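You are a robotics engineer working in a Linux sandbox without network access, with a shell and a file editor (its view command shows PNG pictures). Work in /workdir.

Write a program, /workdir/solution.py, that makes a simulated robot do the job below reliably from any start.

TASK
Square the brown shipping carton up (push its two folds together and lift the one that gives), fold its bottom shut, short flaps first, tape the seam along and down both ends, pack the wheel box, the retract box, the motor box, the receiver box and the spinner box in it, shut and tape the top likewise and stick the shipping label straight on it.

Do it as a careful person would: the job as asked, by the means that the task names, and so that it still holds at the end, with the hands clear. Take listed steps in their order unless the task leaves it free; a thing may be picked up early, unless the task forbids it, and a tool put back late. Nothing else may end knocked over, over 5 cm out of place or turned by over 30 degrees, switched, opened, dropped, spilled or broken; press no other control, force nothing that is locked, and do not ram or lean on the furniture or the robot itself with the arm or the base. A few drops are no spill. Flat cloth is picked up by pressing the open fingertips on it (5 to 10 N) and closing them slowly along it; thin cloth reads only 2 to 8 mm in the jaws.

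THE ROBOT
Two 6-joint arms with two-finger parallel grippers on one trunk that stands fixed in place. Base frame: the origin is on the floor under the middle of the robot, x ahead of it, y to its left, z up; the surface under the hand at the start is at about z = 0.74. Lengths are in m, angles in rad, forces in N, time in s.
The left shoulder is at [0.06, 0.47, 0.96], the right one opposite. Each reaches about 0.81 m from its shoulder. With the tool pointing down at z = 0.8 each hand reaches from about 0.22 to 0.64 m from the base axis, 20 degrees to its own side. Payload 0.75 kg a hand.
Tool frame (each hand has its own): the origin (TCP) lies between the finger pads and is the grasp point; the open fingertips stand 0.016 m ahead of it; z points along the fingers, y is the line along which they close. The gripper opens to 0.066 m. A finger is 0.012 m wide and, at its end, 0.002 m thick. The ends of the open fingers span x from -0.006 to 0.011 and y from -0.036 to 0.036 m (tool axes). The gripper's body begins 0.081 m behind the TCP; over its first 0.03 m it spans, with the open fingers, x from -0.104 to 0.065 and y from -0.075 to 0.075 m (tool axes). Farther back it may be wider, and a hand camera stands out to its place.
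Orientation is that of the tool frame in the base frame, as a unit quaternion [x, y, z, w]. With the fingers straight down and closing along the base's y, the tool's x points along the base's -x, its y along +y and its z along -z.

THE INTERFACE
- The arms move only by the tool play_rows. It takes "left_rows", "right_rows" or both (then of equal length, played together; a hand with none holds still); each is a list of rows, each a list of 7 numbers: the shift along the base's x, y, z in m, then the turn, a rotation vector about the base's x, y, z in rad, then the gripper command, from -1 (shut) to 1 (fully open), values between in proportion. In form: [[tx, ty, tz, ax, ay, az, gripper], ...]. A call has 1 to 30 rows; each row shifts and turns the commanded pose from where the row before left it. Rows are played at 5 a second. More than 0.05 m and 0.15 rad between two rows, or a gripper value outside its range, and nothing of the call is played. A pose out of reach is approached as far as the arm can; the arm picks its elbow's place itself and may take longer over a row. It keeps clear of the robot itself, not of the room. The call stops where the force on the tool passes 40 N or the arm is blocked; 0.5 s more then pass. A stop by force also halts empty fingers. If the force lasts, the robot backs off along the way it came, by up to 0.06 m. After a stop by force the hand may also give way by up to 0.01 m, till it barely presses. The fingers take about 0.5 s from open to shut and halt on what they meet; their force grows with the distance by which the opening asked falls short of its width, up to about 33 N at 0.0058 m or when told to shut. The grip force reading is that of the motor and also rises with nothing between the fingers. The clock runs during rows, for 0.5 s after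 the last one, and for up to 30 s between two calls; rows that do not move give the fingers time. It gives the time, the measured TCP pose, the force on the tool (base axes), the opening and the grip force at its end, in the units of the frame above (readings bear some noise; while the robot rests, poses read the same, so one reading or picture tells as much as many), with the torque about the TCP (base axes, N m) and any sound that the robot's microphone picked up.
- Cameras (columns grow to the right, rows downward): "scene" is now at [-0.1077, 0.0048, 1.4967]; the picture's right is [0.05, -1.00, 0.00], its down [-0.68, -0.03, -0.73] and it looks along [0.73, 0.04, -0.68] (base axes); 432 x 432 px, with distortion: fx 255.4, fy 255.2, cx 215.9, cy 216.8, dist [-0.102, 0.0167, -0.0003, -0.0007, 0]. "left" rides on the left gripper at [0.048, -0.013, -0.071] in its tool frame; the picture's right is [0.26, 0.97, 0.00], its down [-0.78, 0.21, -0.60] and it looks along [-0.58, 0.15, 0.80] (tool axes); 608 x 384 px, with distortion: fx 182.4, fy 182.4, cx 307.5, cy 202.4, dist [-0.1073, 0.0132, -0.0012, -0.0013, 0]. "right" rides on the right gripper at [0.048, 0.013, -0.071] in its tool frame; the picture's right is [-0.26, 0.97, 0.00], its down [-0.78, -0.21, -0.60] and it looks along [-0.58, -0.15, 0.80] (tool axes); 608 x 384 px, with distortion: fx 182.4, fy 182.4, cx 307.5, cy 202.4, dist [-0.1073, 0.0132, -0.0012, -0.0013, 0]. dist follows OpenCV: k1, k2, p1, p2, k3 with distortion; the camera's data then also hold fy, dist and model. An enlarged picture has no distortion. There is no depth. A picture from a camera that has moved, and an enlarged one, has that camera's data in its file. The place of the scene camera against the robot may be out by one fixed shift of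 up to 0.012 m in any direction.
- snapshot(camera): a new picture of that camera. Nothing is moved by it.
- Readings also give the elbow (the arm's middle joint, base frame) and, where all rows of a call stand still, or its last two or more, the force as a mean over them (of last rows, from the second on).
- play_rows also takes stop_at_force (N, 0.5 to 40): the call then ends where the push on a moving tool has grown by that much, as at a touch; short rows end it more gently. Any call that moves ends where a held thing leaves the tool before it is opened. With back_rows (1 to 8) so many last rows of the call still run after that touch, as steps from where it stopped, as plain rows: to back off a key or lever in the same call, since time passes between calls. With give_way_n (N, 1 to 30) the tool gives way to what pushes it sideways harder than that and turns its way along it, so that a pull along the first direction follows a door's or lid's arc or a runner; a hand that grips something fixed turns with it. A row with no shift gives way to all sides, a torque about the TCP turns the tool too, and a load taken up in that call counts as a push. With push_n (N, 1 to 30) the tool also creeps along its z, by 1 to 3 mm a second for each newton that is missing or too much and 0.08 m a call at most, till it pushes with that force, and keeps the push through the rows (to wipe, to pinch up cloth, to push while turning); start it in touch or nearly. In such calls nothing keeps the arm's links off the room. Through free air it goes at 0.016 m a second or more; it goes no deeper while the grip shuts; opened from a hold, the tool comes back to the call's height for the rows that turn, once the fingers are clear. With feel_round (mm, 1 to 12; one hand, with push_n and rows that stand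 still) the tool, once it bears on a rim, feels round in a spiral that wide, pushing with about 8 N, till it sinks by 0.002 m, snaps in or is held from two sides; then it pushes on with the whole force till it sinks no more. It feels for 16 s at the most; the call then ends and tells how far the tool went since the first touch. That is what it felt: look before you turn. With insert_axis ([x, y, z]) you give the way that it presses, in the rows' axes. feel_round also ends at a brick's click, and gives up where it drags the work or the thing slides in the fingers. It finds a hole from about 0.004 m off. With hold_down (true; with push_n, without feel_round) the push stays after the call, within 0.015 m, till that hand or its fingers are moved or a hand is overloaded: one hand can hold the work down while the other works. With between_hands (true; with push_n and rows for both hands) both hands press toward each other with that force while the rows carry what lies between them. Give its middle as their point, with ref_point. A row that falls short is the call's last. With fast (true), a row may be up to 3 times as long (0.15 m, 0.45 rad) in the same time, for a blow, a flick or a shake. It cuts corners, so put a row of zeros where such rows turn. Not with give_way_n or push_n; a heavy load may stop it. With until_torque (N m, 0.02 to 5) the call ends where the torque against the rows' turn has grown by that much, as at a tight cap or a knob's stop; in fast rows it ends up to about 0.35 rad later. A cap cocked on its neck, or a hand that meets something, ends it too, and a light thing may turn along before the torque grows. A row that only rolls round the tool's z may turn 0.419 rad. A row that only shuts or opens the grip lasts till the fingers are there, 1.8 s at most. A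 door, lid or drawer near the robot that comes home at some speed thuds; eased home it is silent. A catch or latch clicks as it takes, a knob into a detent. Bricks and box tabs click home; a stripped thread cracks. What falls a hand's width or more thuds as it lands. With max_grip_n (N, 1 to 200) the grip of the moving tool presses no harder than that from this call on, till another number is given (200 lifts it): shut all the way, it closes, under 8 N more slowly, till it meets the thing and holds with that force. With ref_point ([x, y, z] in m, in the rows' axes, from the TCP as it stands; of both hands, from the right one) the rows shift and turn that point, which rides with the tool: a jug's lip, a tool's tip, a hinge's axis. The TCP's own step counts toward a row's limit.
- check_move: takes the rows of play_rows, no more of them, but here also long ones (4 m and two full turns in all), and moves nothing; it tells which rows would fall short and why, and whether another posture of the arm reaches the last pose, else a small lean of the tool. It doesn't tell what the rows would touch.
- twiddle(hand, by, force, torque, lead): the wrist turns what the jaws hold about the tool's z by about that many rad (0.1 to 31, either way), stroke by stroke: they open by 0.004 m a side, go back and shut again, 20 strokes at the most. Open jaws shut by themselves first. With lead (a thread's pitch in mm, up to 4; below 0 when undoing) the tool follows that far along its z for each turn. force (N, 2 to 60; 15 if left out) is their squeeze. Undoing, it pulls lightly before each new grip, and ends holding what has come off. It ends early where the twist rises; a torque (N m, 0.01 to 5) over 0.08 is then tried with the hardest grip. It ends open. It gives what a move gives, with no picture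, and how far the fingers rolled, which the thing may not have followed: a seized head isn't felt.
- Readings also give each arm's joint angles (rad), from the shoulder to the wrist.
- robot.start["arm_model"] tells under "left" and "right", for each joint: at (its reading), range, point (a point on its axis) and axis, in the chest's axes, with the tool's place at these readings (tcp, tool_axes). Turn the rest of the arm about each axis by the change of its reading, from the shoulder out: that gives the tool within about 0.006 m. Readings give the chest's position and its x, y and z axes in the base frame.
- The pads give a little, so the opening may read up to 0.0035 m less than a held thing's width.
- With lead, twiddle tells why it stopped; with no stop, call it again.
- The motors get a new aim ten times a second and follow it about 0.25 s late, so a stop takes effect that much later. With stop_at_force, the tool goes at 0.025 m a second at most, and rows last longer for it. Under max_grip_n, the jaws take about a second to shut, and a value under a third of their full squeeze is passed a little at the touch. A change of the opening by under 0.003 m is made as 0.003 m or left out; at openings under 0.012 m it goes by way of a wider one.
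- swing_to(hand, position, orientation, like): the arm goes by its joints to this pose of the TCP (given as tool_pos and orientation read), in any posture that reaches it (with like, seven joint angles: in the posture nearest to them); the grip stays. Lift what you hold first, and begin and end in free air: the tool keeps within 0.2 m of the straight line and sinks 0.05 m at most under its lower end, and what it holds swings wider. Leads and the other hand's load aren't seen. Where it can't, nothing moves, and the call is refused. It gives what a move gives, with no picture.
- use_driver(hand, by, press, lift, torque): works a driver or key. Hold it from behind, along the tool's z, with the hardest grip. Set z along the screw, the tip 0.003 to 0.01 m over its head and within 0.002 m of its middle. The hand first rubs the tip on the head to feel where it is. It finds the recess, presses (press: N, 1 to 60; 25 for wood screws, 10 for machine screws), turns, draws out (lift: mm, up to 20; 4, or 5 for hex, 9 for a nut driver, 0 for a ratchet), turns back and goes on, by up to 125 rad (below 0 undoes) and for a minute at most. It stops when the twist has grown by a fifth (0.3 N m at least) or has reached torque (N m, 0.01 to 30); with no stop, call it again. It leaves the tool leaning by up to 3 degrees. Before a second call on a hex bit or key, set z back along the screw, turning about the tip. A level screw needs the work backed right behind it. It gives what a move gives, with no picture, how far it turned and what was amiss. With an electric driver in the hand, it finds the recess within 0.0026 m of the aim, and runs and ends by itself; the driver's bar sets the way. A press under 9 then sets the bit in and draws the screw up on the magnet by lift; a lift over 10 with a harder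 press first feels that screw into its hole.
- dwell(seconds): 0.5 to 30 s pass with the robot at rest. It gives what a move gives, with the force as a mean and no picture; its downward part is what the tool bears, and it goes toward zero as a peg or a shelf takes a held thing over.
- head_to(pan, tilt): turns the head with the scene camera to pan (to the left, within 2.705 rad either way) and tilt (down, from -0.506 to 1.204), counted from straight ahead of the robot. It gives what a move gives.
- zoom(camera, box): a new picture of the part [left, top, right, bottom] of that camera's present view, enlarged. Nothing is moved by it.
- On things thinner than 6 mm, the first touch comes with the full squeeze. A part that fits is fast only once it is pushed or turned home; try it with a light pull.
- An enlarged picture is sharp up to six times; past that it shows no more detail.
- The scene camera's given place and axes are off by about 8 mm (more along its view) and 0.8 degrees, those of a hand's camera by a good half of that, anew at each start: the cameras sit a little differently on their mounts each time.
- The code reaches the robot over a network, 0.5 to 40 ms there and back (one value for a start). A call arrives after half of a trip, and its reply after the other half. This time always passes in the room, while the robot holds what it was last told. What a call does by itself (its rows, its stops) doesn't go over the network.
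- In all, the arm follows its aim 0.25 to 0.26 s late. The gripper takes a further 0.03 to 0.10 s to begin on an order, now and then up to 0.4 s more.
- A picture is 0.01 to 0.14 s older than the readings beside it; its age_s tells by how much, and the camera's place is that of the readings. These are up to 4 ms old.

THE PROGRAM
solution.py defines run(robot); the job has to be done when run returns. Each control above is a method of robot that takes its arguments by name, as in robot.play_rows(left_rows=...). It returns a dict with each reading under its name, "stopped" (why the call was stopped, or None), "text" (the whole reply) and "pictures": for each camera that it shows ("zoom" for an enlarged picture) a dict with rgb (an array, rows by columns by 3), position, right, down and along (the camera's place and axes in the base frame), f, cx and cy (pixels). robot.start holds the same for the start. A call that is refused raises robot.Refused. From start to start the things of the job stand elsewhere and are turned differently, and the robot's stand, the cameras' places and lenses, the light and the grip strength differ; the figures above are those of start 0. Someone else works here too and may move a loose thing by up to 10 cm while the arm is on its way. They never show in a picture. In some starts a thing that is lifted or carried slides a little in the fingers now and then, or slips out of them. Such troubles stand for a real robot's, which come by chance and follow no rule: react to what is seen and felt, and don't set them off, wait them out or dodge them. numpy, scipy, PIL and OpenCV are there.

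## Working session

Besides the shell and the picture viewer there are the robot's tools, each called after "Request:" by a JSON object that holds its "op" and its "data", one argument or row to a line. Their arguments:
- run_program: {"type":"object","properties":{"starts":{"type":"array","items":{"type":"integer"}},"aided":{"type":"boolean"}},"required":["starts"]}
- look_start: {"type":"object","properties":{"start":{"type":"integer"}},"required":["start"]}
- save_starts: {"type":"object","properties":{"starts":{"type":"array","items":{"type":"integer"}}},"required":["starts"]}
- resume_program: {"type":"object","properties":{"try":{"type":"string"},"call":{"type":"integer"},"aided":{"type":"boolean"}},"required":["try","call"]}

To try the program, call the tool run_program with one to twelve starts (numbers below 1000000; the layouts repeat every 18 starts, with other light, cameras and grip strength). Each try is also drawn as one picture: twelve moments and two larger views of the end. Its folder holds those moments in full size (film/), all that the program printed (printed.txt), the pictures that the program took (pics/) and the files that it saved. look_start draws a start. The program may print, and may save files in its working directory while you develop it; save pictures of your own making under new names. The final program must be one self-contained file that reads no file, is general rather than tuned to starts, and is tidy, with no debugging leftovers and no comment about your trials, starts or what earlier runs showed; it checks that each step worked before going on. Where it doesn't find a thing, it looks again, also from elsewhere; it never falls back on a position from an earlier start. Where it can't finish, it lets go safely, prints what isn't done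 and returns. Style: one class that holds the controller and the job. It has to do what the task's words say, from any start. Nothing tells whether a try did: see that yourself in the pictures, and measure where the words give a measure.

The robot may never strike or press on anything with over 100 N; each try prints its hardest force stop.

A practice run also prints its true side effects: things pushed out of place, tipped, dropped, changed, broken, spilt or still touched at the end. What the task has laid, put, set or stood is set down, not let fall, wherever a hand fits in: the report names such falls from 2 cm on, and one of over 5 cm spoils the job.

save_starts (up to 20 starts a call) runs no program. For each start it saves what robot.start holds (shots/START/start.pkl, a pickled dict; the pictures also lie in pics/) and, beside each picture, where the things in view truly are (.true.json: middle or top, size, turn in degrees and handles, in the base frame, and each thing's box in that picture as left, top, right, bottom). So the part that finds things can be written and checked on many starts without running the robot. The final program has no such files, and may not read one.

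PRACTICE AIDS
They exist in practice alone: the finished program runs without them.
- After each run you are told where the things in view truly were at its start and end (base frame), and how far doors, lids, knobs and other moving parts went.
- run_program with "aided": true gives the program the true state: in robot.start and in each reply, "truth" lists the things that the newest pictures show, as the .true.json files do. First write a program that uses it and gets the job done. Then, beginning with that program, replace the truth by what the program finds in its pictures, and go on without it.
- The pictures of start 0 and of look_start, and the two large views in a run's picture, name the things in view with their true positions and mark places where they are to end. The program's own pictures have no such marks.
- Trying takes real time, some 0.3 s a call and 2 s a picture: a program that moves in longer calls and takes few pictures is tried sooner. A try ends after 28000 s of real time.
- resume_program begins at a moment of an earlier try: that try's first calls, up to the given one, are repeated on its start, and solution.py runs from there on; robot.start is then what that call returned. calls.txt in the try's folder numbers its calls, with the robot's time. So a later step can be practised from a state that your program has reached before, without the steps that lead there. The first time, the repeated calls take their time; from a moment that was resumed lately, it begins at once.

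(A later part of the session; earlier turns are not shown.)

```bash
cd /workdir; cat src/a_geometry.py src/b_vision.py
```

```text
import cv2
import numpy as np
from scipy.ndimage import map_coordinates
from scipy.optimize import least_squares
from scipy.spatial.transform import Rotation

HANDS = ('left', 'right')
CAMERAS = ('scene',) + HANDS
SIDE = {'left': 1, 'right': -1}
X, Y, Z = np.eye(3)
TABLE = 0.74

# Arm: joint limits, stiffness (N m/rad) and the lag that friction causes (rad).
LOW = np.array([-3.054, -1.815, 0.035, -3.054, -1.833, -3.054])
HIGH = np.array([3.054, 1.222, 3.107, 3.054, 2.199, 3.054])
STIFFNESS = np.array([50.0, 250.0, 240.0, 70.0, 40.0, 10.0])
FRICTION = np.array([0.002, 0.012, 0.006, 0.004, 0.005, 0.004])
MAX_TRIM = np.array([0.16, 0.07, 0.05, 0.08, 0.12, 0.25])
TIP = 0.016


def vec(*values):
    return np.array(values, float)


def unit(v):
    return v / np.linalg.norm(v)


def sin(degrees):
    return np.sin(np.radians(degrees))


def cos(degrees):
    return np.cos(np.radians(degrees))


def heading(degrees):
    return vec(cos(degrees), sin(degrees), 0)


def bearing(v):
    return np.degrees(np.arctan2(v[1], v[0]))


def wrap(degrees, period=360):
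    return (degrees + period / 2) % period - period / 2


def spin(rotvec):
    return cv2.Rodrigues(np.asarray(rotvec, float))[0]


def turn(axis, degrees):
    return spin(axis * np.radians(degrees))


def rotvec_of(R):
    return Rotation.from_matrix(R).as_rotvec()


def frame(z, x=None, y=None):
    """Tool axes with the fingers along z, and x or y as near to the given way as can be."""
    z = unit(z)
    x = np.cross(y, z) if x is None else x
    x = unit(x - z * (x @ z))
    return np.column_stack([x, np.cross(z, x), z])


def leaning(lean, x=None, y=None):
    """Tool axes with the fingers down, the wrist leaning the way of `lean` by its length in degrees."""
    angle = np.linalg.norm(lean)
    return frame(-Z * cos(angle) - lean * sin(angle) / max(angle, 1e-9), x, y)


def tip_at(point, R, x=0.0, y=0.0):
    """The pose that puts this place of the fingertips on the point."""
    return point - R @ vec(x, y, TIP), R


def shoulder(hand):
    return vec(0.06, 0.47 * SIDE[hand], 0.96)


def forward(hand, q):
    s = -SIDE[hand]
    R = spin(Z * s * q[0]) @ spin(Y * q[1])
    p = shoulder(hand) + R @ vec(0.0596, 0, 0.3)
    R = R @ spin(Y * q[2])
    p = p + R[:, 2] * 0.3
    R = R @ spin(Z * s * q[3]) @ spin(Y * q[4]) @ spin(Z * s * q[5])
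    return p + R[:, 2] * 0.2, R


def inverse(hand, pose):
    """Joint angles for a pose, with the wrist bent down; None if out of reach."""
    p, R = pose
    s, upper, kink = -SIDE[hand], np.hypot(0.0596, 0.3), np.arctan2(0.0596, 0.3)
    w = p - R[:, 2] * 0.2 - shoulder(hand)
    d = np.linalg.norm(w)
    if not 0.05 < d < upper + 0.2995:
        return None
    q0 = np.arctan2(w[1], w[0])
    q1 = np.arctan2(np.hypot(w[0], w[1]), w[2]) - np.arccos((upper**2 + d * d - 0.09) / (2 * upper * d)) - kink
    q2 = np.pi - np.arccos((upper**2 + 0.09 - d * d) / (0.6 * upper)) + kink
    M = (spin(Z * q0) @ spin(Y * (q1 + q2))).T @ R
    q = vec(s * q0, q1, q2, s * np.arctan2(M[1, 2], M[0, 2]),
            np.arccos(np.clip(M[2, 2], -1, 1)), s * np.arctan2(M[2, 1], -M[2, 0]))
    return q if np.all(q > LOW + 0.02) and np.all(q < HIGH - 0.02) else None


def offset(a, b):
    """Shift and turn from pose a to pose b."""
    return np.r_[b[0] - a[0], rotvec_of(b[1] @ a[1].T)]


def jacobian(hand, q):
    here = forward(hand, q)
    return np.column_stack([offset(here, forward(hand, q + d)) for d in np.eye(6) * 1e-4]) * 1e4


def between(a, b, t):
    d = offset(a, b) * t
    return a[0] + d[:3], spin(d[3:]) @ a[1]


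def steps(a, b, shift, angle):
    d = offset(a, b)
    return max(1, int(np.ceil(max(np.linalg.norm(d[:3]) / shift, np.linalg.norm(d[3:]) / angle))))


def shifted(pose, shift):
    return pose[0] + shift, pose[1]


def compose(a, b):
    return a[0] + a[1] @ b[0], a[1] @ b[1]


def invert(pose):
    return -pose[1].T @ pose[0], pose[1].T


def nudged(pose, change):
    """The pose shifted and turned in its own axes."""
    return compose(pose, (change[:3], spin(change[3:6])))




def in_step(stages):
    """Turn a list of the hands' poses into a list of poses for each hand."""
    return {h: [stage[h] for stage in stages] for h in stages[0]}
# Carton: half its inner length, width and height, the flaps' length and the board's thickness.
LONG, WIDE, TALL, FLAP, BOARD = 0.12, 0.085, 0.0467, 0.085, 0.004
DIAGONAL = bearing(vec(LONG + BOARD, WIDE + BOARD))
BOXES = {'wheel': vec(0.085, 0.054, 0.03), 'retract': vec(0.08, 0.048, 0.032), 'motor': vec(0.075, 0.054, 0.04),
         'receiver': vec(0.066, 0.044, 0.024), 'spinner': vec(0.056, 0.054, 0.042)}
LABEL = vec(0.114, 0.076, 0.0004)
ROLL = vec(-0.1085, 0.058, 0)
GUN_CENTRE, GUN_WEIGHT = vec(-0.12, 0.045, 0), 3.5
GUN_GRASP = tip_at(vec(-0.19, 0.0335, -0.016), leaning(-X * 42, x=X))
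CARD_RGB = vec(0.6, 0.47, 0.32)

# Colours: hue and its spread in degrees, least and most saturation, least brightness.
COLOURS = {'warm': (31, 22, 0.2, 0.7, 0.2), 'carton': (31, 11, 0.3, 0.64, 0.08), 'tape': (34, 9, 0.62, 1.1, 0.12), 'gun': (3, 12, 0.45, 1.1, 0.12),
           'wheel': (48, 8, 0.55, 1.1, 0.2), 'retract': (0, 181, -1, 0.17, 0.45), 'motor': (219, 9, 0.5, 1.1, 0.12),
           'receiver': (140, 30, 0.25, 1.1, 0.12), 'spinner': (3, 12, 0.45, 1.1, 0.12), 'label': (0, 181, -1, 0.2, 0.55)}
FINGERS = np.array([[[x, y * side, z] for xs, ys, z in (((-0.003, 0.009), (0.033, 0.035), 0.015),
                                                        ((-0.006, 0.0155), (0.033, 0.044), -0.013))
                     for x in xs for y in ys] for side in (-1, 1)])
CUBE = np.array([[i, j, k] for i in (-0.5, 0.5) for j in (-0.5, 0.5) for k in (-0.5, 0.5)])


def block(middle, *edges):
    return middle + CUBE @ np.array(edges)


def slab(start, end, rise, thickness):
    """A board that stands on the line from start to end."""
    return block((start + end + rise + thickness) / 2, end - start, rise, thickness)


def disc(middle, radius, height):
    return np.array([middle + heading(a) * radius + Z * height * k for a in range(0, 360, 15) for k in (-0.5, 0.5)])


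def placed(pose, solids):
    return pose[0] + solids @ pose[1].T


def flat_pose(x, y, yaw, z):
    return vec(x, y, z), turn(Z, yaw)


def gun_layers():
    """The tape gun's coloured parts: origin in the roller, z along it, the handle towards -x."""
    handle = np.tile(block(vec(-0.2355, 0.0335, 0), X * 0.121, Y * 0.022, Z * 0.028), (6, 1))
    ribbon = np.tile(slab(vec(-0.06, 0.085, -0.024), vec(-0.006, -0.008, -0.024), Z * 0.048, X * 0.001), (6, 1))
    return [(np.array([handle, disc(ROLL + Z * 0.025, 0.038, 0.001)]), ['gun']),
            (np.array([handle, disc(ROLL, 0.055, 0.048), ribbon]), ['gun', 'tape'])]


def carton_solids(shear, upper, lower):
    """Walls and flaps, x along the seam and z along the tube. Flaps go right, far, left, near; 90 is shut."""
    across = heading(shear) * WIDE
    corners = [-X * LONG - across, X * LONG - across, X * LONG + across, -X * LONG + across]
    solids = []
    for i, (a, b) in enumerate(zip(corners, corners[1:] + corners[:1])):
        along = unit(b - a)
        out = np.cross(along, Z)
        solids.append(slab(a - Z * TALL, b - Z * TALL, 2 * TALL * Z, out * BOARD))
        for up, angle in ((Z, upper[i]), (-Z, lower[i])):
            hinge = up * (TALL + BOARD * (i % 2 == 0))
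            solids.append(slab(a + hinge + along * 0.003, b + hinge - along * 0.003,
                               FLAP * (up * cos(angle) - out * sin(angle)), BOARD * (out * cos(angle) + up * sin(angle))))
    return np.array(solids)


def carton_pose(stance, x, y, seam, shear):
    """Lying, its upper flaps point to the left of the way `seam`; on stilts, it stands on its lower flaps."""
    if stance == 'lying':
        return vec(x, y, TABLE + BOARD + WIDE * sin(shear)), turn(Z, seam) @ turn(X, -90)
    return vec(x, y, TABLE + TALL + BOARD + (FLAP if stance == 'on stilts' else BOARD)), turn(Z, seam)


def make_view(picture, gain):
    rgb, f = picture['rgb'], vec(picture['f'], picture.get('fy', picture['f']))
    centre = vec(picture['cx'], picture['cy'])
    if picture.get('dist') is not None:
        rgb = cv2.undistort(rgb, np.array([[f[0], 0, centre[0]], [0, f[1], centre[1]], Z]), np.array(picture['dist']))
    axes = np.column_stack([picture['right'], picture['down'], picture['along']])
    return tinted({'rgb': cv2.GaussianBlur(rgb.astype(np.float32) / 255, (0, 0), 0.7), 'f': f, 'centre': centre,
                   'pose': (np.array(picture['position']), axes)}, gain)


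def tinted(view, gain):
    rgb = (view['rgb'] * gain).astype(np.float32)
    return dict(view, rgb=rgb, hsv=cv2.split(cv2.cvtColor(rgb, cv2.COLOR_RGB2HSV)))


def eye(view, bias, slip):
    """Where the camera truly was, given the joints' errors and its own error on its mount."""
    pose = view['mount'][0] + slip[:3], spin(slip[3:]) @ view['mount'][1]
    return compose(forward(view['camera'], view['joints'] + bias), pose) if view['camera'] in HANDS else pose


def project(view, points):
    seen = (points - view['pose'][0]) @ view['pose'][1]
    return view['centre'] + view['f'] * seen[..., :2] / np.maximum(seen[..., 2:], 0.01)


def on_level(view, pixels, z):
    """Where the rays through the pixels meet the level z."""
    flat = (pixels - view['centre']) / view['f']
    rays = np.concatenate([flat, np.ones_like(flat[..., :1])], -1) @ view['pose'][1].T
    return view['pose'][0] + rays * (z - view['pose'][0][2]) / np.minimum(rays[..., 2:], -1e-3)


def likeness(view, *colours):
    """1 where the view has one of the colours, 0 where it shows the dark robot, -1 elsewhere."""
    h, s, v = view['hsv']
    like = np.where((s < 0.3) & (v < 0.26) | (v < 0.08), 0, -1).astype(np.float32)
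    for hue, spread, pale, rich, dim in (COLOURS[c] for c in colours):
        like[(np.abs(wrap(h - hue)) < spread) & (s > pale) & (s < rich) & (v > dim)] = 1
    return like


def paint(drawing, shape):
    cover = np.zeros(shape, np.uint8)
    for solid in np.clip(drawing * 16, -1e6, 1e6).astype(np.int32):
        cv2.fillConvexPoly(cover, cv2.convexHull(solid), 1, shift=4)
    return cover


def sample(image, pixels):
    return map_coordinates(image, [pixels[..., 1], pixels[..., 0]], order=1)


def trace(view, like, drawing, reach):
    """Match points of the drawn solids' common outline with edges of the coloured area near them."""
    marks = []
    for k, solid in enumerate(drawing):
        hull = cv2.convexHull(solid.astype(np.float32), returnPoints=False).ravel()
        for i, j in zip(hull, np.roll(hull, -1)):
            count = min(200, round(np.linalg.norm(solid[j] - solid[i]) / 5))
            marks += [(k, i, j, (n + 0.5) / count) for n in range(count)]
    marks = np.reshape(marks, (-1, 4))
    (k, i, j), t = marks[:, :3].T.astype(int), marks[:, 3:]
    points, along = drawing[k, i] * (1 - t) + drawing[k, j] * t, drawing[k, j] - drawing[k, i]
    normals = along[:, ::-1] * vec(1, -1) / np.linalg.norm(along, axis=1, keepdims=True)
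    cover = paint(drawing, like.shape).astype(np.float32)
    outer = (sample(cover, points + 2 * normals) + sample(cover, points + 5 * normals) < 0.2) \
        & (sample(cover, points - normals) > 0.5)
    span = np.arange(-reach - 3, reach + 3.1, 0.5)
    lines = points[:, None] + normals[:, None] * span[:, None]
    kind = sample(like, lines)
    rgb = np.stack([sample(view['rgb'][..., c], lines) for c in range(3)], -1)
    strength = np.linalg.norm(rgb[:, 7:-5] - rgb[:, 5:-7], axis=2) * (kind[:, :-12] > 0.5) * (kind[:, 12:] < -0.5)
    strength = strength * (1 - 0.5 * (span[6:-6] / reach) ** 2)
    found = outer & (strength.max(1) > 0.01)
    edges = lines[np.arange(len(lines)), 6 + strength.argmax(1)]
    open_to_view = outer & (np.abs(kind[:, [0, -1]]).min(1) > 0.5)
    return (k[found], i[found], j[found], t[found], normals[found], edges[found]), (found | open_to_view).sum()


def overlay(draw, guess, spread, likes):
    """Roughly the parameters for which the drawn solids cover most of the coloured area and least else."""
    small = [like[::2, ::2] for like in likes]

    def score(x):
        return sum(like[paint(d / 2, like.shape) > 0].sum() for like, d in zip(small, draw(x)))

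    x, best = guess, score(guess)
    for size in (1, 0.5, 0.25, 0.12, 0.06):
        for _ in range(12):
            before = best
            for step in np.r_[np.diag(spread), -np.diag(spread)] * size:
                if (new := score(x + step)) > best:
                    x, best = x + step, new
            if best == before:
                break
    return x, best


def fit(draw, x, guess, spread, views, likes, reaches):
    """The parameters that lay the outlines on the edges, and the share of the outlines that then has an edge."""
    for reach in reaches:
        traces = [trace(*seen, reach) for seen in zip(views, likes, draw(x))]

        def errors(x):
            gaps = [((d[k, i] * (1 - t) + d[k, j] * t - edges) * normals).sum(1)
                    for d, ((k, i, j, t, normals, edges), _) in zip(draw(x), traces)]
            gaps = np.concatenate(gaps)
            return np.r_[gaps / (1 + (3 * gaps / reach) ** 2) ** 0.25, 2 * (x - guess) / spread]

        result = least_squares(errors, x, x_scale=spread, max_nfev=6)
        x = result.x
    near = np.abs(result.fun[:-len(x)]) < 1.3
    return x, near.sum() / max(20, sum(count for _, count in traces))
```

```bash
cd /workdir; cat src/c_arms.py src/d_sight.py
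```

```text
# Where the carton is worked on: x, y and the way of its seam.
FLAT_PLACE = vec(0.44, 0.02, 90)
STAND_PLACE = vec(0.39, 0.02, 90)
TAPE_PLACE = vec(0.37, 0.06, 41)
TURN_PLACE = vec(0.38, 0.02, 47)

# Joint angles from which the hand cameras look at the flat carton.
OUTLOOKS = np.array([[0.5, 0.6, 1.0, 0.35, 1.7, -0.3], [0.0, 0.33, 1.7, 0.74, 1.38, -1.36], [0.27, 0.34, 1.76, 0.68, 1.11, -2.1],
                     [0.55, -0.04, 2.2, 0.52, 0.51, -1.02], [0.75, 0.17, 1.9, 0.0, 0.67, 0.22], [0.65, 0.09, 2.0, -0.05, 0.66, 1.36],
                     [1.1, 0.06, 1.76, -0.55, 1.17, 1.13], [0.62, 0.5, 1.1, -0.08, 1.62, 1.3]])


class Packer:
    def __init__(self, robot):
        self.robot = robot
        self.now = robot.start
        self.bias = {h: np.zeros(6) for h in HANDS}  # true joint angles less their readings
        self.trim = {h: np.zeros(6) for h in HANDS}  # lead of the aim that carries the load
        self.lead = {h: np.zeros(6) for h in HANDS}  # lead of the aim that overcomes friction
        self.aim = {h: self.reading(h) for h in HANDS}  # what the motors were last told
        self.goal = {h: self.joints(h) for h in HANDS}  # where the joints are meant to be
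        self.jaws = {h: 1.0 for h in HANDS}
        self.heard = ''
        self.adrift = set()  # hands whose aim the robot has cut short
        self.gain = {c: np.ones(3) for c in CAMERAS}  # white balance
        self.slip = {c: np.zeros(6) for c in CAMERAS}  # errors of the cameras on their mounts
        self.lens = {}
        self.stance = 'lying'
        self.place = vec(0.42, 0.01, 90, 2)  # the carton's x, y, way of its seam and angle between its walls
        self.gun = self.gun_place = None  # the tape gun's pose in the left hand and on the table
        self.upper, self.lower = np.zeros(4), np.zeros(4)  # angles of its flaps

    # Arms

    def call(self, name, **arguments):
        reply = getattr(self.robot, name)(**arguments)
        if 'left_tool_pos' in reply:
            self.now = reply
        self.heard += ' '.join(line for line in reply['text'].splitlines() if line.startswith('heard'))
        return reply

    def reading(self, hand):
        return np.array(self.now[hand + '_tool_pos']), Rotation.from_quat(self.now[hand + '_orientation']).as_matrix()

    def joints(self, hand):
        return np.delete(self.now[hand + '_joint angles'], 2) + self.bias[hand]

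    def pose(self, hand):
        return forward(hand, self.joints(hand))

    def target(self, hand):
        return forward(hand, self.goal[hand])

    def gap(self, hand):
        return self.now[hand + '_finger_gap']

    def span(self):
        """The distance between the two hands' fingertips."""
        left, right = (placed(self.pose(h), Z * TIP) for h in HANDS)
        return np.linalg.norm(left - right)

    def solve(self, hand, pose):
        q = inverse(hand, pose)
        if q is None:
            raise RuntimeError(f'the {hand} hand cannot reach {pose[0].round(3)}')
        return q

    def drive(self, paths, push={}):
        """Play lists of joint angles, one per hand, with the leads for load and friction added."""
        count = max(map(len, paths.values()))
        rows = {h: [] for h in paths}
        last = {h: self.joints(h) for h in paths}
        for i in range(count):
            aims = {}
            for h, path in paths.items():
                q = self.goal[h] = path[min(i, len(path) - 1)]
                way = q - last[h]
                self.lead[h] = np.where(np.abs(way) > 0.002, FRICTION * np.sign(way), self.lead[h] * (i > 0))
                last[h] = q
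                lead = self.trim[h] + self.lead[h] + self.strain(h, push.get(h, np.zeros(3)))
                aims[h] = forward(h, np.clip(q - self.bias[h] + lead, LOW, HIGH))
            parts = max(steps(self.aim[h], aims[h], 0.049, 0.147) for h in paths)
            for h in paths:
                rows[h] += [[*map(float, offset(self.aim[h], aims[h]) / parts), float(self.jaws[h])]] * parts
                self.aim[h] = aims[h]
        for i in range(0, len(rows[h]), 30):
            reply = self.call('play_rows', **{h + '_rows': rows[h][i:i + 30] for h in paths})
            self.adrift |= {h for h in paths if h + ' hand out of reach' in reply['text']}
            if reply['stopped']:
                for h in paths:
                    self.aim[h], self.goal[h] = self.reading(h), self.joints(h)
                    self.adrift.add(h)
                    self.relax(h)
                raise RuntimeError(f'a move was cut short ({reply["stopped"]})')

    def route(self, paths, shift, angle):
        """Joint angles along straight lines through lists of poses, in step for both hands."""
        paths = {h: path if isinstance(path, list) else [path] for h, path in paths.items()}
        here = {h: self.target(h) for h in paths}
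        out = {h: [] for h in paths}
        for i in range(max(map(len, paths.values()))):
            there = {h: path[min(i, len(path) - 1)] for h, path in paths.items()}
            count = max(steps(here[h], there[h], shift, angle) for h in paths)
            for h in paths:
                out[h] += [self.solve(h, between(here[h], there[h], (k + 1) / count)) for k in range(count)]
            here = there
        return out

    def glide(self, shift=0.03, push={}, **paths):
        """Move along straight lines through poses, without feedback on the way; `push` gives forces to put on."""
        self.drive(self.route(paths, shift, 0.12), push)

    def travel(self, **poses):
        """Move through free air, joint by joint."""
        paths = {}
        for h, pose in poses.items():
            q0, q1 = self.goal[h], self.solve(h, pose)
            marks = [forward(h, q0 + (q1 - q0) * t) for t in np.linspace(0, 1, 11)]
            count = max(steps(a, b, 0.004, 0.013) for a, b in zip(marks, marks[1:]))
            paths[h] = [q0 + (q1 - q0) * (k + 1) / count for k in range(count)]
        self.drive(paths)

    def learn_load(self, hand):
        """Take over as load whatever part of the joints' lag friction cannot explain."""
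        q = inverse(hand, self.aim[hand])
        if q is not None:
            lag = q + self.bias[hand] - self.joints(hand) - self.strain(hand, np.zeros(3))
            self.trim[hand] = np.clip(np.clip(self.trim[hand], lag - FRICTION, lag + FRICTION), -MAX_TRIM, MAX_TRIM)

    def strain(self, hand, push):
        """How far the joints give under a push of the fingertips or the roller, and under the gun's weight."""
        J, R = jacobian(hand, self.goal[hand]), self.target(hand)[1]
        loads = [(Z * TIP, push)]
        if hand == 'left' and self.gun:
            loads = [(self.gun[0], push), (placed(self.gun, GUN_CENTRE), Z * GUN_WEIGHT)]
        return sum(np.r_[force, np.cross(R @ point, force)] for point, force in loads) @ J / STIFFNESS

    def relax(self, *hands):
        for h in hands:
            self.trim[h] = np.zeros(6)

    def creep(self, shift, **paths):
        """Move through poses in short steps, making up for the load."""
        route = self.route(paths, shift, shift * 10)
        for qs in zip(*route.values()):
            for h in route:
                self.learn_load(h)
            self.drive({h: [q] for h, q in zip(route, qs)})

    def miss(self, hand):
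        return offset(self.target(hand), self.pose(hand))

    def settle(self, *hands, within=0.002, tries=4):
        for _ in range(tries):
            late = [h for h in hands if np.linalg.norm(self.miss(h) * vec(1, 1, 1, 0.1, 0.1, 0.1)) > within]
            if not late:
                return
            for h in late:
                self.learn_load(h)
            self.drive({h: [self.goal[h]] for h in late})

    def grip(self, rows=3, **jaws):
        self.jaws.update(jaws)
        self.call('play_rows', **{h + '_rows': [[0.0] * 6 + [float(g)]] * rows for h, g in jaws.items()})

    def swing(self, hand, pose):
        """Give the motors a fresh aim."""
        q = self.goal[hand] = self.solve(hand, pose)
        self.adrift.discard(hand)
        p, R = self.aim[hand] = forward(hand, q - self.bias[hand])
        self.call('swing_to', hand=hand, position=p.tolist(), orientation=Rotation.from_matrix(R).as_quat().tolist(),
                  like=np.insert(q - self.bias[hand], 2, 0).tolist())

    def rise(self, height, *hands):
        self.relax(*hands)
        low = [h for h in hands if self.target(h)[0][2] < height - 0.01]
        if low:
            self.glide(0.04, **{h: shifted(self.target(h), Z * (height - self.target(h)[0][2])) for h in low})

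    def park(self, *hands):
        """Out of the way, with the hand cameras facing the middle of the table."""
        self.relax(*hands)
        poses = {h: (vec(0.33, 0.38 * SIDE[h], 1.06), frame(-Z, x=Y * SIDE[h])) for h in hands}
        self.travel(**poses)
        for h in self.adrift & set(hands):
            self.swing(h, poses[h])

    # Sight

    def look(self, camera, middle=None, size=None):
        """A view from a camera; with a middle and a size, an enlarged one of that space."""
        joints = self.joints(camera) - self.bias[camera] if camera in HANDS else None
        if middle is None:
            picture = self.call('snapshot', camera=camera)['pictures'][camera]
        else:
            lens = self.corrected(dict(self.lens[camera], joints=joints))
            whole = vec(*lens['rgb'].shape[1::-1]) - 1
            part = whole * np.clip(size * lens['f'][0] / np.linalg.norm(middle - lens['pose'][0]) / whole[1], 0.17, 1)
            corner = np.clip(project(lens, middle) - part / 2, 0, whole - part)
            picture = self.call('zoom', camera=camera, box=[round(v) for v in (*corner, *corner + part)])['pictures']['zoom']
        view = make_view(picture, self.gain[camera])
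        view.update(camera=camera, joints=joints, mount=view['pose'])
        if camera in HANDS:
            view['mount'] = compose(invert(forward(camera, joints)), view['pose'])
        if middle is None:
            self.lens[camera] = view
        return self.corrected(view)

    def corrected(self, view):
        return dict(view, pose=eye(view, self.bias.get(view['camera']), self.slip[view['camera']]))

    def solids(self, place, upper):
        return placed(carton_pose(self.stance, *place), carton_solids(place[3], upper, self.lower))

    def middle(self):
        return carton_pose(self.stance, *self.place)[0]

    def match(self, views, shear=0.5, flaps=1):
        """Fit the carton to the views and tell how well it fits; the numbers say how unsure its angles are."""
        likes = [likeness(v, 'carton', 'tape') for v in views]

        def draw(x):
            solids = self.solids(x[:4], x[4:])
            return [project(v, solids) for v in views]

        guess, spread = np.r_[self.place, self.upper], np.r_[0.04, 0.04, 12, shear, np.ones(4) * flaps]
        rough = overlay(lambda x: draw(np.r_[x, self.upper]), self.place, spread[:4] * vec(1, 1, 1, shear > 1), likes)[0]
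        x, quality = fit(draw, np.r_[rough, self.upper], guess, spread, views, likes, (10, 6, 3))
        return x[:4], x[4:], quality

    def survey(self, cameras=CAMERAS, **unsure):
        """Find the carton anew and tell how far it is from where it was thought to be."""
        for size in (0.55, 0.9):
            place, upper, quality = self.match([self.look(c, self.middle(), size) for c in cameras], **unsure)
            if quality > 0.55:
                change = np.linalg.norm((place - self.place) * vec(1, 1, 0.002, 0))
                self.place, self.upper = place, upper
                return change
        raise RuntimeError('the carton is not seen in the shape that it should have')

    def locate(self, layers, views, pose_of, guesses, spread):
        """Fit a thing, given as layers of solids with their colours, from the best of some guesses."""
        seen = [(v, solids, likeness(v, *colours)) for v in views for solids, colours in layers]
        likes = [like for _, _, like in seen]

        def draw(x):
            pose = pose_of(x)
            return [project(v, placed(pose, solids)) for v, solids, _ in seen]

        rough = max((overlay(draw, guess, spread, likes) for guess in guesses), key=lambda found: found[1])[0]
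        return fit(draw, rough, rough, spread, [v for v, _, _ in seen], likes, (8, 5, 3))

    def patches(self, view, colour, z, least, most):
        """Middles of the patches of a colour over the table whose area, in m2 at the level z, is in the range."""
        mask = cv2.morphologyEx((likeness(view, colour) > 0).astype(np.uint8), cv2.MORPH_CLOSE, np.ones((5, 5)))
        found = []
        for outline in cv2.findContours(mask, cv2.RETR_EXTERNAL, cv2.CHAIN_APPROX_NONE)[0]:
            points = on_level(view, outline[:, 0].astype(float), z)[:, :2]
            x, y = points.mean(0)
            if 0.15 < x < 0.85 and abs(y) < 0.68 and least < cv2.contourArea(points.astype(np.float32)) < most:
                found.append((x, y))
        return found

    def balance(self, views):
        """Take the white balance of a camera from the carton's board."""
        solids = self.solids(self.place, self.upper)
        board = [v['rgb'][(paint(project(v, solids), v['rgb'].shape[:2]) > 0) & (likeness(v, 'warm') > 0)] for v in views]
        if sum(map(len, board)) < 500:
            raise RuntimeError('the flat carton is not found')
        gain = CARD_RGB / np.median(np.concatenate(board), axis=0)
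        self.gain[views[0]['camera']] *= gain
        return [tinted(v, gain) for v in views]

    def centre_on_fingers(self, views):
        """The shift of a hand camera on its mount, from the outline of the open fingers."""
        view = dict(views[0], rgb=np.percentile([v['rgb'] for v in views], 85, axis=0))
        dark = np.where(view['rgb'].max(2) < 0.3, 1, -1).astype(np.float32)
        return fit(lambda x: [project(dict(view, pose=shifted(view['mount'], x)), FINGERS)],
                   np.zeros(3), np.zeros(3), np.full(3, 0.005), [view], [dark], (14, 7, 3, 2))[0]

    def calibrate(self):
        """Find the joints' and the cameras' errors from many views of the flat carton's outline."""
        self.call('head_to', pan=0.0, tilt=0.85)
        self.park(*HANDS)
        self.balance([self.look('scene')])
        for _ in range(3):
            self.survey(['scene'])
            views = {h: [self.look(h)] for h in HANDS}
            for q in OUTLOOKS:
                self.travel(**{h: forward(h, q) for h in HANDS})
                for h in HANDS:
                    views[h].append(self.look(h))
            self.park(*HANDS)
            if self.survey(['scene']) < 0.004 and self.adjust(views) > 0.7:
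                return
        raise RuntimeError('the cameras do not agree about the flat carton')

    def adjust(self, views):
        views = {c: self.balance(v) for c, v in dict(views, scene=[self.look('scene', self.middle(), 0.6)]).items()}
        likes = {c: [likeness(v, 'carton') for v in views[c]] for c in CAMERAS}

        def draw(x, cameras=CAMERAS):
            solids = self.solids(np.r_[x[:3], self.place[3]], self.upper)
            errors = dict(zip(CAMERAS, x[3:].reshape(3, 2, 6)))
            return [project(dict(v, pose=eye(v, *errors[c])), solids) for c in cameras for v in views[c]]

        arm, mount = vec(0.02, 0.02, 0.02, 0.04, 0.04, 0.05), np.repeat([0.0005, 0.005], 3)
        spread = np.r_[0.03, 0.03, 3, arm, np.repeat([0.008, 0.012], 3), arm, mount, arm, mount]
        guess = np.r_[self.place[:3], np.zeros(36)]
        for h, at in zip(HANDS, (15, 27)):
            guess[at + 6:at + 9] = self.centre_on_fingers(views[h])
        x = guess.copy()
        for h, at in zip(HANDS, (15, 27)):
            x[at:at + 6] = overlay(lambda b: draw(np.r_[x[:at], b, x[at + 6:]], [h]), np.zeros(6), arm, likes[h])[0]
        x, quality = fit(draw, x, guess, spread, *(sum((a[c] for c in CAMERAS), []) for a in (views, likes)), (12, 8, 4, 3, 3))
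        self.place[:3] = x[:3]
        for c, (bias, slip) in zip(CAMERAS, x[3:].reshape(3, 2, 6)):
            self.slip[c] = slip
            if c in HANDS:
                self.goal[c] = self.goal[c] + bias - self.bias[c]
                self.bias[c] = bias
        return quality
```

```bash
cd /workdir; cat src/e_carton.py src/f_tape.py
```

```text
    # The carton

    def axes(self):
        """The carton's middle on the floor, the way of its seam and the way to the left of that."""
        return vec(*self.place[:2], 0), heading(self.place[2]), heading(self.place[2] + 90)

    def near(self, x, y, seam, within):
        return np.linalg.norm((self.place[:3] - vec(x, y, seam)) * vec(1, 1, 0.002)) < within

    def insist(self, action, done, failure):
        for _ in range(3):
            if done():
                return
            action()
        if not done():
            raise RuntimeError(failure)

    def hover(self, poses):
        """Bring the hands to the poses that the function gives, anew if the carton has been moved meanwhile."""
        for _ in range(4):
            self.travel(**poses())
            if self.survey(['scene']) < 0.012:
                return
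        raise RuntimeError('the carton does not stay in its place')

    def slide_flat(self):
        """Press two fingertips on the flat carton and slide it to the middle of the table, the tips trailing."""
        def spots(place):
            return {h: vec(*place[:2], TABLE + 0.01) + heading(place[2]) * 0.13 * SIDE[h] for h in HANDS}

        def ways():
            return {h: unit(spots(FLAT_PLACE)[h] - spots(self.place)[h]) for h in HANDS}

        def tips(place, rise):
            return {h: tip_at(p + Z * rise, leaning(ways()[h] * vec(15, 8, 0), x=-X)) for h, p in spots(place).items()}

        self.jaws.update(left=-1, right=-1)
        self.hover(lambda: tips(self.place, 0.06))
        self.glide(0.015, **tips(self.place, 0.008))
        self.settle(*HANDS)
        self.glide(0.01, {h: -Z * 5 for h in HANDS}, **tips(self.place, 0))
        self.glide(0.008, {h: ways()[h] * 5 - Z * 5 for h in HANDS}, **tips(FLAT_PLACE, 0))
        self.rise(0.83, *HANDS)
        self.place[:3] = FLAT_PLACE
        self.survey(['scene'])

    def pop_open(self, height):
        """Push the two folds together, lift the right one and lead it up till the walls stand square."""
        def tips(shear, gap=0.0, rise=0.0, most=0):
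            c, d, W = self.axes()
            share = np.interp(max(shear, most), [30, 70], [0, 1])
            fold = c + d * (LONG + WIDE - 0.085 * share) + W * (0.02 - 0.015 * share) + Z * (TABLE + rise)
            other = fold - d * 2 * (LONG + WIDE * cos(shear)) + Z * (height + 2 * WIDE * (sin(shear) - sin(2)))
            lean = np.interp(max(shear, most), [50, 85], [22, 40])
            return {'left': tip_at(fold + d * (0.003 + gap) + Z * 0.001, leaning(d * lean, x=W), 0.003),
                    'right': tip_at(other - d * (0.003 + gap), leaning(-d * 25, x=W), 0.003)}

        def squeeze(force, lift=0):
            return {'left': -self.axes()[1] * force, 'right': self.axes()[1] * force + Z * lift}

        self.jaws.update(left=-1, right=-1)
        self.hover(lambda: tips(2, 0.008, 0.07))
        self.glide(0.02, **tips(2, 0.008, 0.015))
        self.settle(*HANDS)
        self.glide(0.008, **in_step([tips(2, 0.008), tips(2, 0.004)]))
        self.settle(*HANDS, within=0.001)
        for force in (3, 7):
            self.glide(0.01, squeeze(force), **tips(2))
        flat = self.span()
        for shear, force in ((9, 9), (12, 15), (20, 15), (31, 12)):
            self.glide(0.01, squeeze(force, 2), **tips(shear))
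        if self.span() < flat - 0.007:
            for shear, force in ((45, 8), (60, 6), (75, 5), (90, 4.5)):
                self.glide(0.012, squeeze(force, 1), **tips(shear))
            self.glide(0.012, squeeze(1.5), **in_step([tips(shear, most=90) for shear in (70, 50, 35)]))
            self.relax(*HANDS)
            self.glide(0.02, **tips(35, 0.015, 0.03, 90))
            self.place += np.r_[self.axes()[1][:2] * -0.07, 0, 30 - self.place[3]]
        else:
            self.glide(0.012, squeeze(4), **in_step([tips(shear) for shear in (15, 2)]))
            self.relax(*HANDS)
            self.glide(0.01, **tips(2, 0.008, 0.01))
        self.rise(0.95, *HANDS)
        self.park(*HANDS)
        self.survey(shear=20)

    def stand_up(self):
        """Take the lying carton by the flap of its top wall, let it hang and set it down."""
        def grasp(depth, rise):
            pose = carton_pose('lying', *self.place)
            edge = placed(pose, vec(0, -(WIDE * sin(self.place[3]) + BOARD / 2), TALL + BOARD + FLAP - depth))
            return tip_at(edge - self.axes()[1] * aside + Z * rise, turn(self.axes()[1], 40) @ frame(heading(self.place[2] - 65), y=-Z))

        aside = 0.02 * cos(self.place[3])
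        self.jaws['right'] = 1
        self.hover(lambda: {'right': grasp(-0.01, 0.1)})
        self.glide(0.02, right=grasp(0.004, 0.015))
        self.settle('right')
        self.glide(0.015, right=grasp(0.028, -0.004))
        self.jaws['right'] = -1
        self.glide(0.008, right=grasp(0.028, 0.028))
        self.stance = 'upright' if self.lower.any() else 'on stilts'
        top = self.middle()[2] + TALL + BOARD + FLAP
        x, y = STAND_PLACE[:2] + vec(WIDE * sin(self.place[3]), -aside)
        held = self.target('right')
        R = turn(Y, 90) @ frame(heading(25), y=-Z)
        self.glide(0.02, right=[(held[0] + Z * 0.1, turn(Y, 10) @ held[1]), tip_at(vec(x, y, top + 0.01), turn(Y, -4) @ R)])
        self.glide(0.01, right=tip_at(vec(x, y, top - 0.03), R))
        self.grip(right=0.3)
        self.rise(top + 0.03, 'right')
        self.park('right')
        self.place[:3] = STAND_PLACE
        self.survey(shear=10, flaps=5)

    def twist_square(self):
        """Take the short flaps and bend the walls' creases past square, so that they spring back to square."""
        def grasps(place, z):
            c, d, u = vec(*place[:2], z), heading(place[2]), heading(place[2] + place[3])
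            reach = d * LONG + u * 0.025 - np.cross(Z, u) * BOARD / 2
            return {h: tip_at(c + reach * SIDE[h], frame(-Z, x=u)) for h in HANDS}

        self.jaws.update(left=0.2, right=0.2)
        self.hover(lambda: grasps(self.place, 1.04))
        self.settle(*HANDS)
        self.glide(0.015, **grasps(self.place, 0.975))
        self.grip(left=-1, right=-1)
        self.glide(0.02, **in_step([grasps(np.r_[STAND_PLACE, shear], 0.98) for shear in (60, 90, 120, 146, 146, 120, 90)]))
        self.grip(left=0.3, right=0.3)
        self.rise(1.05, *HANDS)
        self.park(*HANDS)
        self.place = np.r_[STAND_PLACE, 90]
        self.survey(shear=15, flaps=3)

    def square_up(self):
        self.insist(self.slide_flat, lambda: self.near(*FLAT_PLACE, 0.018), 'the flat carton does not slide')
        heights = iter((0.01, 0.008, 0.012))
        self.insist(lambda: self.pop_open(next(heights)), lambda: self.place[3] > 18, 'the carton does not open')
        self.stand_up()
        self.insist(self.twist_square, lambda: self.place[3] > 82, 'the carton does not stay square')

    def on_flap(self, index, angle, radius, gap):
        """A point that is `gap` off the outer face of an upper flap at this angle."""
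        c, d, W = self.axes()
        out, hinge = (-W, d, W, -d)[index], self.middle()[2] + TALL + BOARD * (index % 2 == 0)
        return (c + out * ((WIDE, LONG)[index % 2] - radius * sin(angle) + gap * cos(angle))
                + Z * (hinge + radius * cos(angle) + gap * sin(angle)))

    def fold_short_flaps(self):
        """Bend both short flaps far into the carton, so that they spring back no farther than to level."""
        def tips(angle, gap=0.004, radius=0.06):
            lean = np.interp(angle, [130, 150, 170], [20, 0, -15])
            radius = radius if angle <= 130 else 0.045
            outs = {h: self.axes()[1] * SIDE[h] for h in HANDS}
            return {h: tip_at(self.on_flap(2 - SIDE[h], angle, radius, gap), leaning(out * lean, x=-out), 0.008)
                    for h, out in outs.items()}

        self.jaws.update(left=-1, right=-1)
        self.hover(lambda: tips(0, 0.025, 0.11))
        self.glide(0.02, **tips(0, 0.02))
        self.settle(*HANDS, within=0.003)
        self.glide(**in_step([tips(angle) for angle in range(0, 131, 10)]))
        self.glide(0.008, **in_step([tips(angle) for angle in (140, 150, 160, 170, 170)]))
        if max(np.linalg.norm(self.miss(h)[:3]) for h in HANDS) > 0.025:
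            raise RuntimeError('the short flaps do not fold in')
        self.glide(0.02, **in_step([tips(150), tips(125)]))
        self.rise(self.middle()[2] + 0.17, *HANDS)
        self.upper[1::2] = 95
        self.park(*HANDS)
        self.survey(flaps=3)

    def carry(self, goal):
        """Move the open carton by its left long flap."""
        def grasp(place, rise):
            d, W = heading(place[2]), heading(place[2] + 90)
            return tip_at(vec(*place[:2], top + rise) + W * (WIDE + BOARD / 2), leaning(d * 12, x=d))

        top = self.middle()[2] + TALL + BOARD + FLAP
        self.jaws['left'] = 0.2
        self.hover(lambda: {'left': grasp(self.place, 0.03)})
        self.settle('left', within=0.003)
        self.glide(left=grasp(self.place, -0.03))
        self.grip(left=-1)
        self.glide(left=[grasp(self.place[:3] + (goal - self.place[:3]) * t, 0.012) for t in (0, 0.33, 0.66, 1)])
        self.glide(0.012, left=grasp(goal, -0.028))
        self.grip(left=0.2)
        self.rise(top + 0.05, 'left')
        self.park('left')
        self.place[:3] = goal
        self.survey(flaps=3)

    def long_flap_tips(self, angle, gap=0.004, radius=0.057):
        c, d, W = self.axes()
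        return {'left': tip_at(self.on_flap(2, angle, radius, gap), leaning(W * 38, x=-d), 0.003),
                'right': tip_at(self.on_flap(0, angle, radius, gap), leaning(-W * 30 - d * 18, y=d), 0.003)}

    def crease_long_flaps(self):
        self.jaws.update(left=-1, right=-1)
        self.hover(lambda: self.long_flap_tips(0, 0.035, 0.115))
        self.glide(**self.long_flap_tips(0, 0.014))
        self.settle(*HANDS)
        self.creep(0.005, **in_step([self.long_flap_tips(angle) for angle in (0, 10, 20)]))
        self.creep(0.01, **in_step([self.long_flap_tips(angle) for angle in range(30, 101, 10)]))
        self.settle(*HANDS)
        self.relax(*HANDS)
        self.glide(**in_step([self.long_flap_tips(angle, 0.015) for angle in range(90, 29, -10)] + [self.long_flap_tips(20, 0.04, 0.12)]))
        self.upper[::2] = 50
        self.park(*HANDS)
        self.survey(flaps=10)

    def seam_hold(self, rise):
        c, d, W = self.axes()
        way = heading(self.place[2] - 150)
        return tip_at(c + d * 0.033 + Z * (self.top() + rise), leaning(way * 30, x=way), 0.011)

    def top(self):
        return self.middle()[2] + TALL + 2 * BOARD

    def hold_long_flaps(self):
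        """Push the creased long flaps shut, one finger of the right hand on each."""
        self.jaws['right'] = 1
        self.hover(lambda: {'right': self.seam_hold(0.07)})
        self.settle('right')
        radius = (WIDE - 0.035 * cos(30)) / sin(51)
        for angle in (51, 58, 66, 74, 82, 90):
            self.jaws['right'] = min(1, ((WIDE - radius * sin(angle)) / cos(30) - 0.002) / 0.0165 - 1)
            self.creep(0.02, right=self.seam_hold(radius * cos(angle) + 0.001))
        self.glide(push={'right': -Z * 9}, right=[self.seam_hold(0)] * 2)
        self.upper[:] = 90
        self.survey(['scene'], flaps=3)

    def turn_over(self):
        """Hold the carton by two opposite corners, each between the pads of a hand, and roll it about that diagonal."""
        def tips(place, z, roll, lean, gap=0.0):
            axes = turn(Z, place[2] + DIAGONAL) @ turn(X, roll) @ turn(Z, 45 - DIAGONAL)
            out, across, up = axes.T
            corner = axes @ turn(Z, -45) @ vec(LONG + BOARD, WIDE + BOARD, 0) + out * (gap - 0.017)
            return {h: tip_at(vec(*place[:2], z) + corner * side,
                              frame(-out * side * cos(lean) - up * sin(lean), y=across * side), 0.003) for h, side in SIDE.items()}

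        def squeeze(place, *stages, force=13, shift=0.03):
            push = {h: -heading(place[2] + DIAGONAL) * force * SIDE[h] for h in HANDS}
            self.glide(shift, push, **in_step([tips(place, *stage) for stage in stages]))

        self.jaws.update(left=0.2, right=0.2)
        self.hover(lambda: {h: shifted(pose, Z * 0.11) for h, pose in tips(self.place, 0.86, 0, 45, 0.035).items()})
        self.glide(**tips(self.place, 0.86, 0, 45, 0.022))
        squeeze(self.place, (0.86, 0, 45), force=2, shift=0.01)
        squeeze(self.place, (0.86, 0, 45), (0.86, 0, 45), (0.86, 0, 45), (0.9, 0, 45), shift=0.015)
        squeeze(TURN_PLACE, (0.97, 0, 45))
        if self.span() < 0.25:
            raise RuntimeError('the carton is not lifted')
        for roll, lean in ((0, 30), (0, 15), (0, 0), (-30, 0), (-60, 0), (-90, 0), (-120, 0), (-150, 0), (-180, 0)):
            squeeze(TURN_PLACE, (0.97, roll, lean))
        for z, lean in ((0.93, -12), (0.89, -25), (0.86, -38), (0.835, -38)):
            squeeze(TURN_PLACE, (z, -180, lean))
        squeeze(TURN_PLACE, (0.808, -180, -38), shift=0.006)
        self.jaws.update(left=1, right=1)
        self.relax(*HANDS)
        self.glide(**in_step([tips(TURN_PLACE, z, -180, -38, gap) for z, gap in ((0.815, 0), (0.815, 0), (0.84, 0.04), (1.0, 0.04))]))
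        self.park(*HANDS)
        self.stance, self.upper, self.lower = 'upright', self.lower, self.upper
        self.place = np.r_[TURN_PLACE[:2], TURN_PLACE[2] + 2 * DIAGONAL, 180 - self.place[3]]
        self.survey(flaps=5)

    # Tape

    def find_gun(self, cameras):
        """Pose of the tape gun as it lies on the table."""
        def pose_of(x):
            return compose(flat_pose(*x, TABLE + 0.029), (-ROLL, np.eye(3)))

        for camera in cameras:
            wide = self.look(camera)
            for x, y in self.patches(wide, 'tape', TABLE + 0.04, 0.003, 0.04):
                view = self.look(camera, vec(x, y, TABLE), 0.5)
                found, quality = self.locate(gun_layers(), [view], pose_of, [vec(x, y, a) for a in range(0, 360, 45)], vec(0.02, 0.02, 20))
                if quality > 0.5:
                    return pose_of(found)
        raise RuntimeError('the tape gun is not found')

    def take_gun(self):
        self.jaws['left'] = 0.7
        lay = self.find_gun(['scene', 'left'])
        for _ in range(4):
            self.travel(left=shifted(compose(lay, GUN_GRASP), Z * 0.1))
            last, lay = lay, self.find_gun(['left', 'scene'])
            if np.linalg.norm(lay[0] - last[0]) > 0.02:
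                continue
            pose = compose(lay, GUN_GRASP)
            self.glide(left=shifted(pose, Z * 0.045))
            self.settle('left')
            self.glide(0.015, left=pose)
            self.settle('left')
            self.grip(5, left=-1)
            self.relax('left')
            if 0.014 < self.gap('left') < 0.03:
                self.gun, self.gun_place = invert(GUN_GRASP), lay
                self.glide(left=self.gun_path())
                return
            self.grip(left=0.7)
            self.rise(0.9, 'left')
        raise RuntimeError('the tape gun cannot be taken')

    def gun_path(self):
        """From the table till the gun hangs: the handle rises first, so that its weight does not twist it."""
        return [compose(self.gun_place, compose((vec(-back, 0, rise), turn(Y, angle)), GUN_GRASP))
                for angle, back, rise in ((20, 0.01, 0.012), (40, 0.05, 0.025), (60, 0.13, 0.045), (70, 0.22, 0.12))]

    def return_gun(self):
        pose = compose(self.gun_place, GUN_GRASP)
        self.relax('left')
        self.travel(left=self.gun_path()[-1])
        self.glide(left=self.gun_path()[::-1] + [shifted(pose, Z * 0.012)])
        self.gun = None
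        self.glide(0.01, left=pose)
        self.settle('left', within=0.003, tries=2)
        self.grip(left=0.7)
        self.relax('left')
        self.glide(left=[shifted(pose, Z * 0.03), shifted(pose, Z * 0.15)])
        self.park('left')

    def feel_gun(self):
        """Show the gun to the scene camera to see how it sits in the fingers."""
        def pose_of(x):
            return compose(self.gun, (pad + x[:3] - spin(x[3:]) @ pad, spin(x[3:])))

        self.travel(left=self.roller(0.08, 0.93 - self.top(), 48, 0.2))
        self.settle('left', within=0.004)
        hand, pad = self.pose('left'), invert(self.gun)[0]
        view = self.look('scene', placed(compose(hand, self.gun), ROLL), 0.45)
        x, quality = self.locate(gun_layers(), [view], lambda x: compose(hand, pose_of(x)), [np.zeros(6)],
                                 vec(0.006, 0.0005, 0.005, 0.005, 0.12, 0.005))
        if quality < 0.4 or not 0.014 < self.gap('left') < 0.03:
            raise RuntimeError('the tape gun is not in the hand')
        self.gun = pose_of(x)

    def roller(self, along, rise, slope, aside=0.0):
        """The left hand's pose for the roller along the seam and over the top, the handle at a slope to the seam."""
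        c, d, W = self.axes()
        handle = d * cos(slope) + Z * sin(slope)
        return compose((c + d * along + W * aside + Z * (self.top() + rise), frame(W, x=-handle)), invert(self.gun))

    def side_hold(self, rise):
        c, d, W = self.axes()
        way = heading(self.place[2] - 115)
        return tip_at(c - d * 0.02 - W * 0.065 + Z * (self.top() + rise), leaning(way * 35, x=-way), 0.003)

    def roll(self, *marks):
        """Lead the roller through marks of place along and up (mm), slope, and push along and up; tell where it is."""
        c, d, W = self.axes()
        for along, rise, slope, onward, upward in marks:
            self.glide(0.01, {'left': d * onward + Z * upward}, left=self.roller(along / 1000, rise / 1000, slope))
        at = placed(self.pose('left'), self.gun[0])
        return (at - c) @ d * 1000, (at[2] - self.top()) * 1000

    def stick_tape(self):
        """Press the tape's end on the near wall."""
        way_in = [self.roller(*mark) for mark in ((-0.1, 0.02, 85, 0.19), (-0.17, 0, 95, 0.12), (-0.16, -0.035, 110), (-0.15, -0.046, 122))]
        self.glide(left=way_in)
        self.settle('left')
        self.heard = ''
        self.roll((-136, -46, 122, 2, 0), (-136, -46, 122, 3.5, 0), (-136, -30, 122, 3.5, 0))
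        if 'rip' not in self.heard:
            self.glide(left=way_in[::-1])
            self.feel_gun()

    def tape_seam(self):
        """Tape the held flaps: up the near wall, along the seam and down the far wall."""
        self.take_gun()
        self.feel_gun()
        self.heard = ''
        self.insist(self.stick_tape, lambda: 'rip' in self.heard, 'the tape does not stick')
        self.roll((-136, -10, 122, 3.5, 1), (-135, 4, 120, 3.5, 1))
        for rise in (14, 20, 28):
            if self.roll((-128, rise, 116, 3, 1), (-115, rise, 112, 1, 0), (-110, 12, 110, 0, -6))[0] > -122:
                break
        else:
            raise RuntimeError('the roller does not get over the near edge')
        self.relax('right')
        self.glide(right=self.seam_hold(0.03))
        self.jaws['right'] = -1
        self.glide(right=[self.side_hold(0.03), self.side_hold(0.008)])
        self.settle('right')
        self.glide(0.01, {'right': -Z * 10}, right=self.side_hold(0))
        self.roll((-50, 12, 90, 1, -7), (30, 12, 75, 1, -7), (100, 12, 55, 1, -7), (125, 12, 48, 0, -5))
        for out in (139, 146, 154):
            if self.roll((out, 0, 42, 0, -2), (out, -16, 38, -1, 0))[1] < 0:
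                break
        if self.roll((136, -24, 35, -3, 0), (136, -50, 35, -3, 0))[1] > -25:
            raise RuntimeError('the roller does not get down the far wall')
        slopes = iter((48, 60, 75))
        self.heard = ''
        self.insist(lambda: self.roll((138, -50, next(slopes), -3.5, 0)), lambda: 'snap' in self.heard, 'the tape is not cut')
        self.roll((170, -45, 55, 0, 0))
        self.glide(left=[self.roller(0.17, 0.03, 65), self.roller(0.12, 0.03, 75, 0.17)])
        self.rise(self.top() + 0.06, 'right')
        self.park('right')
        self.return_gun()
```

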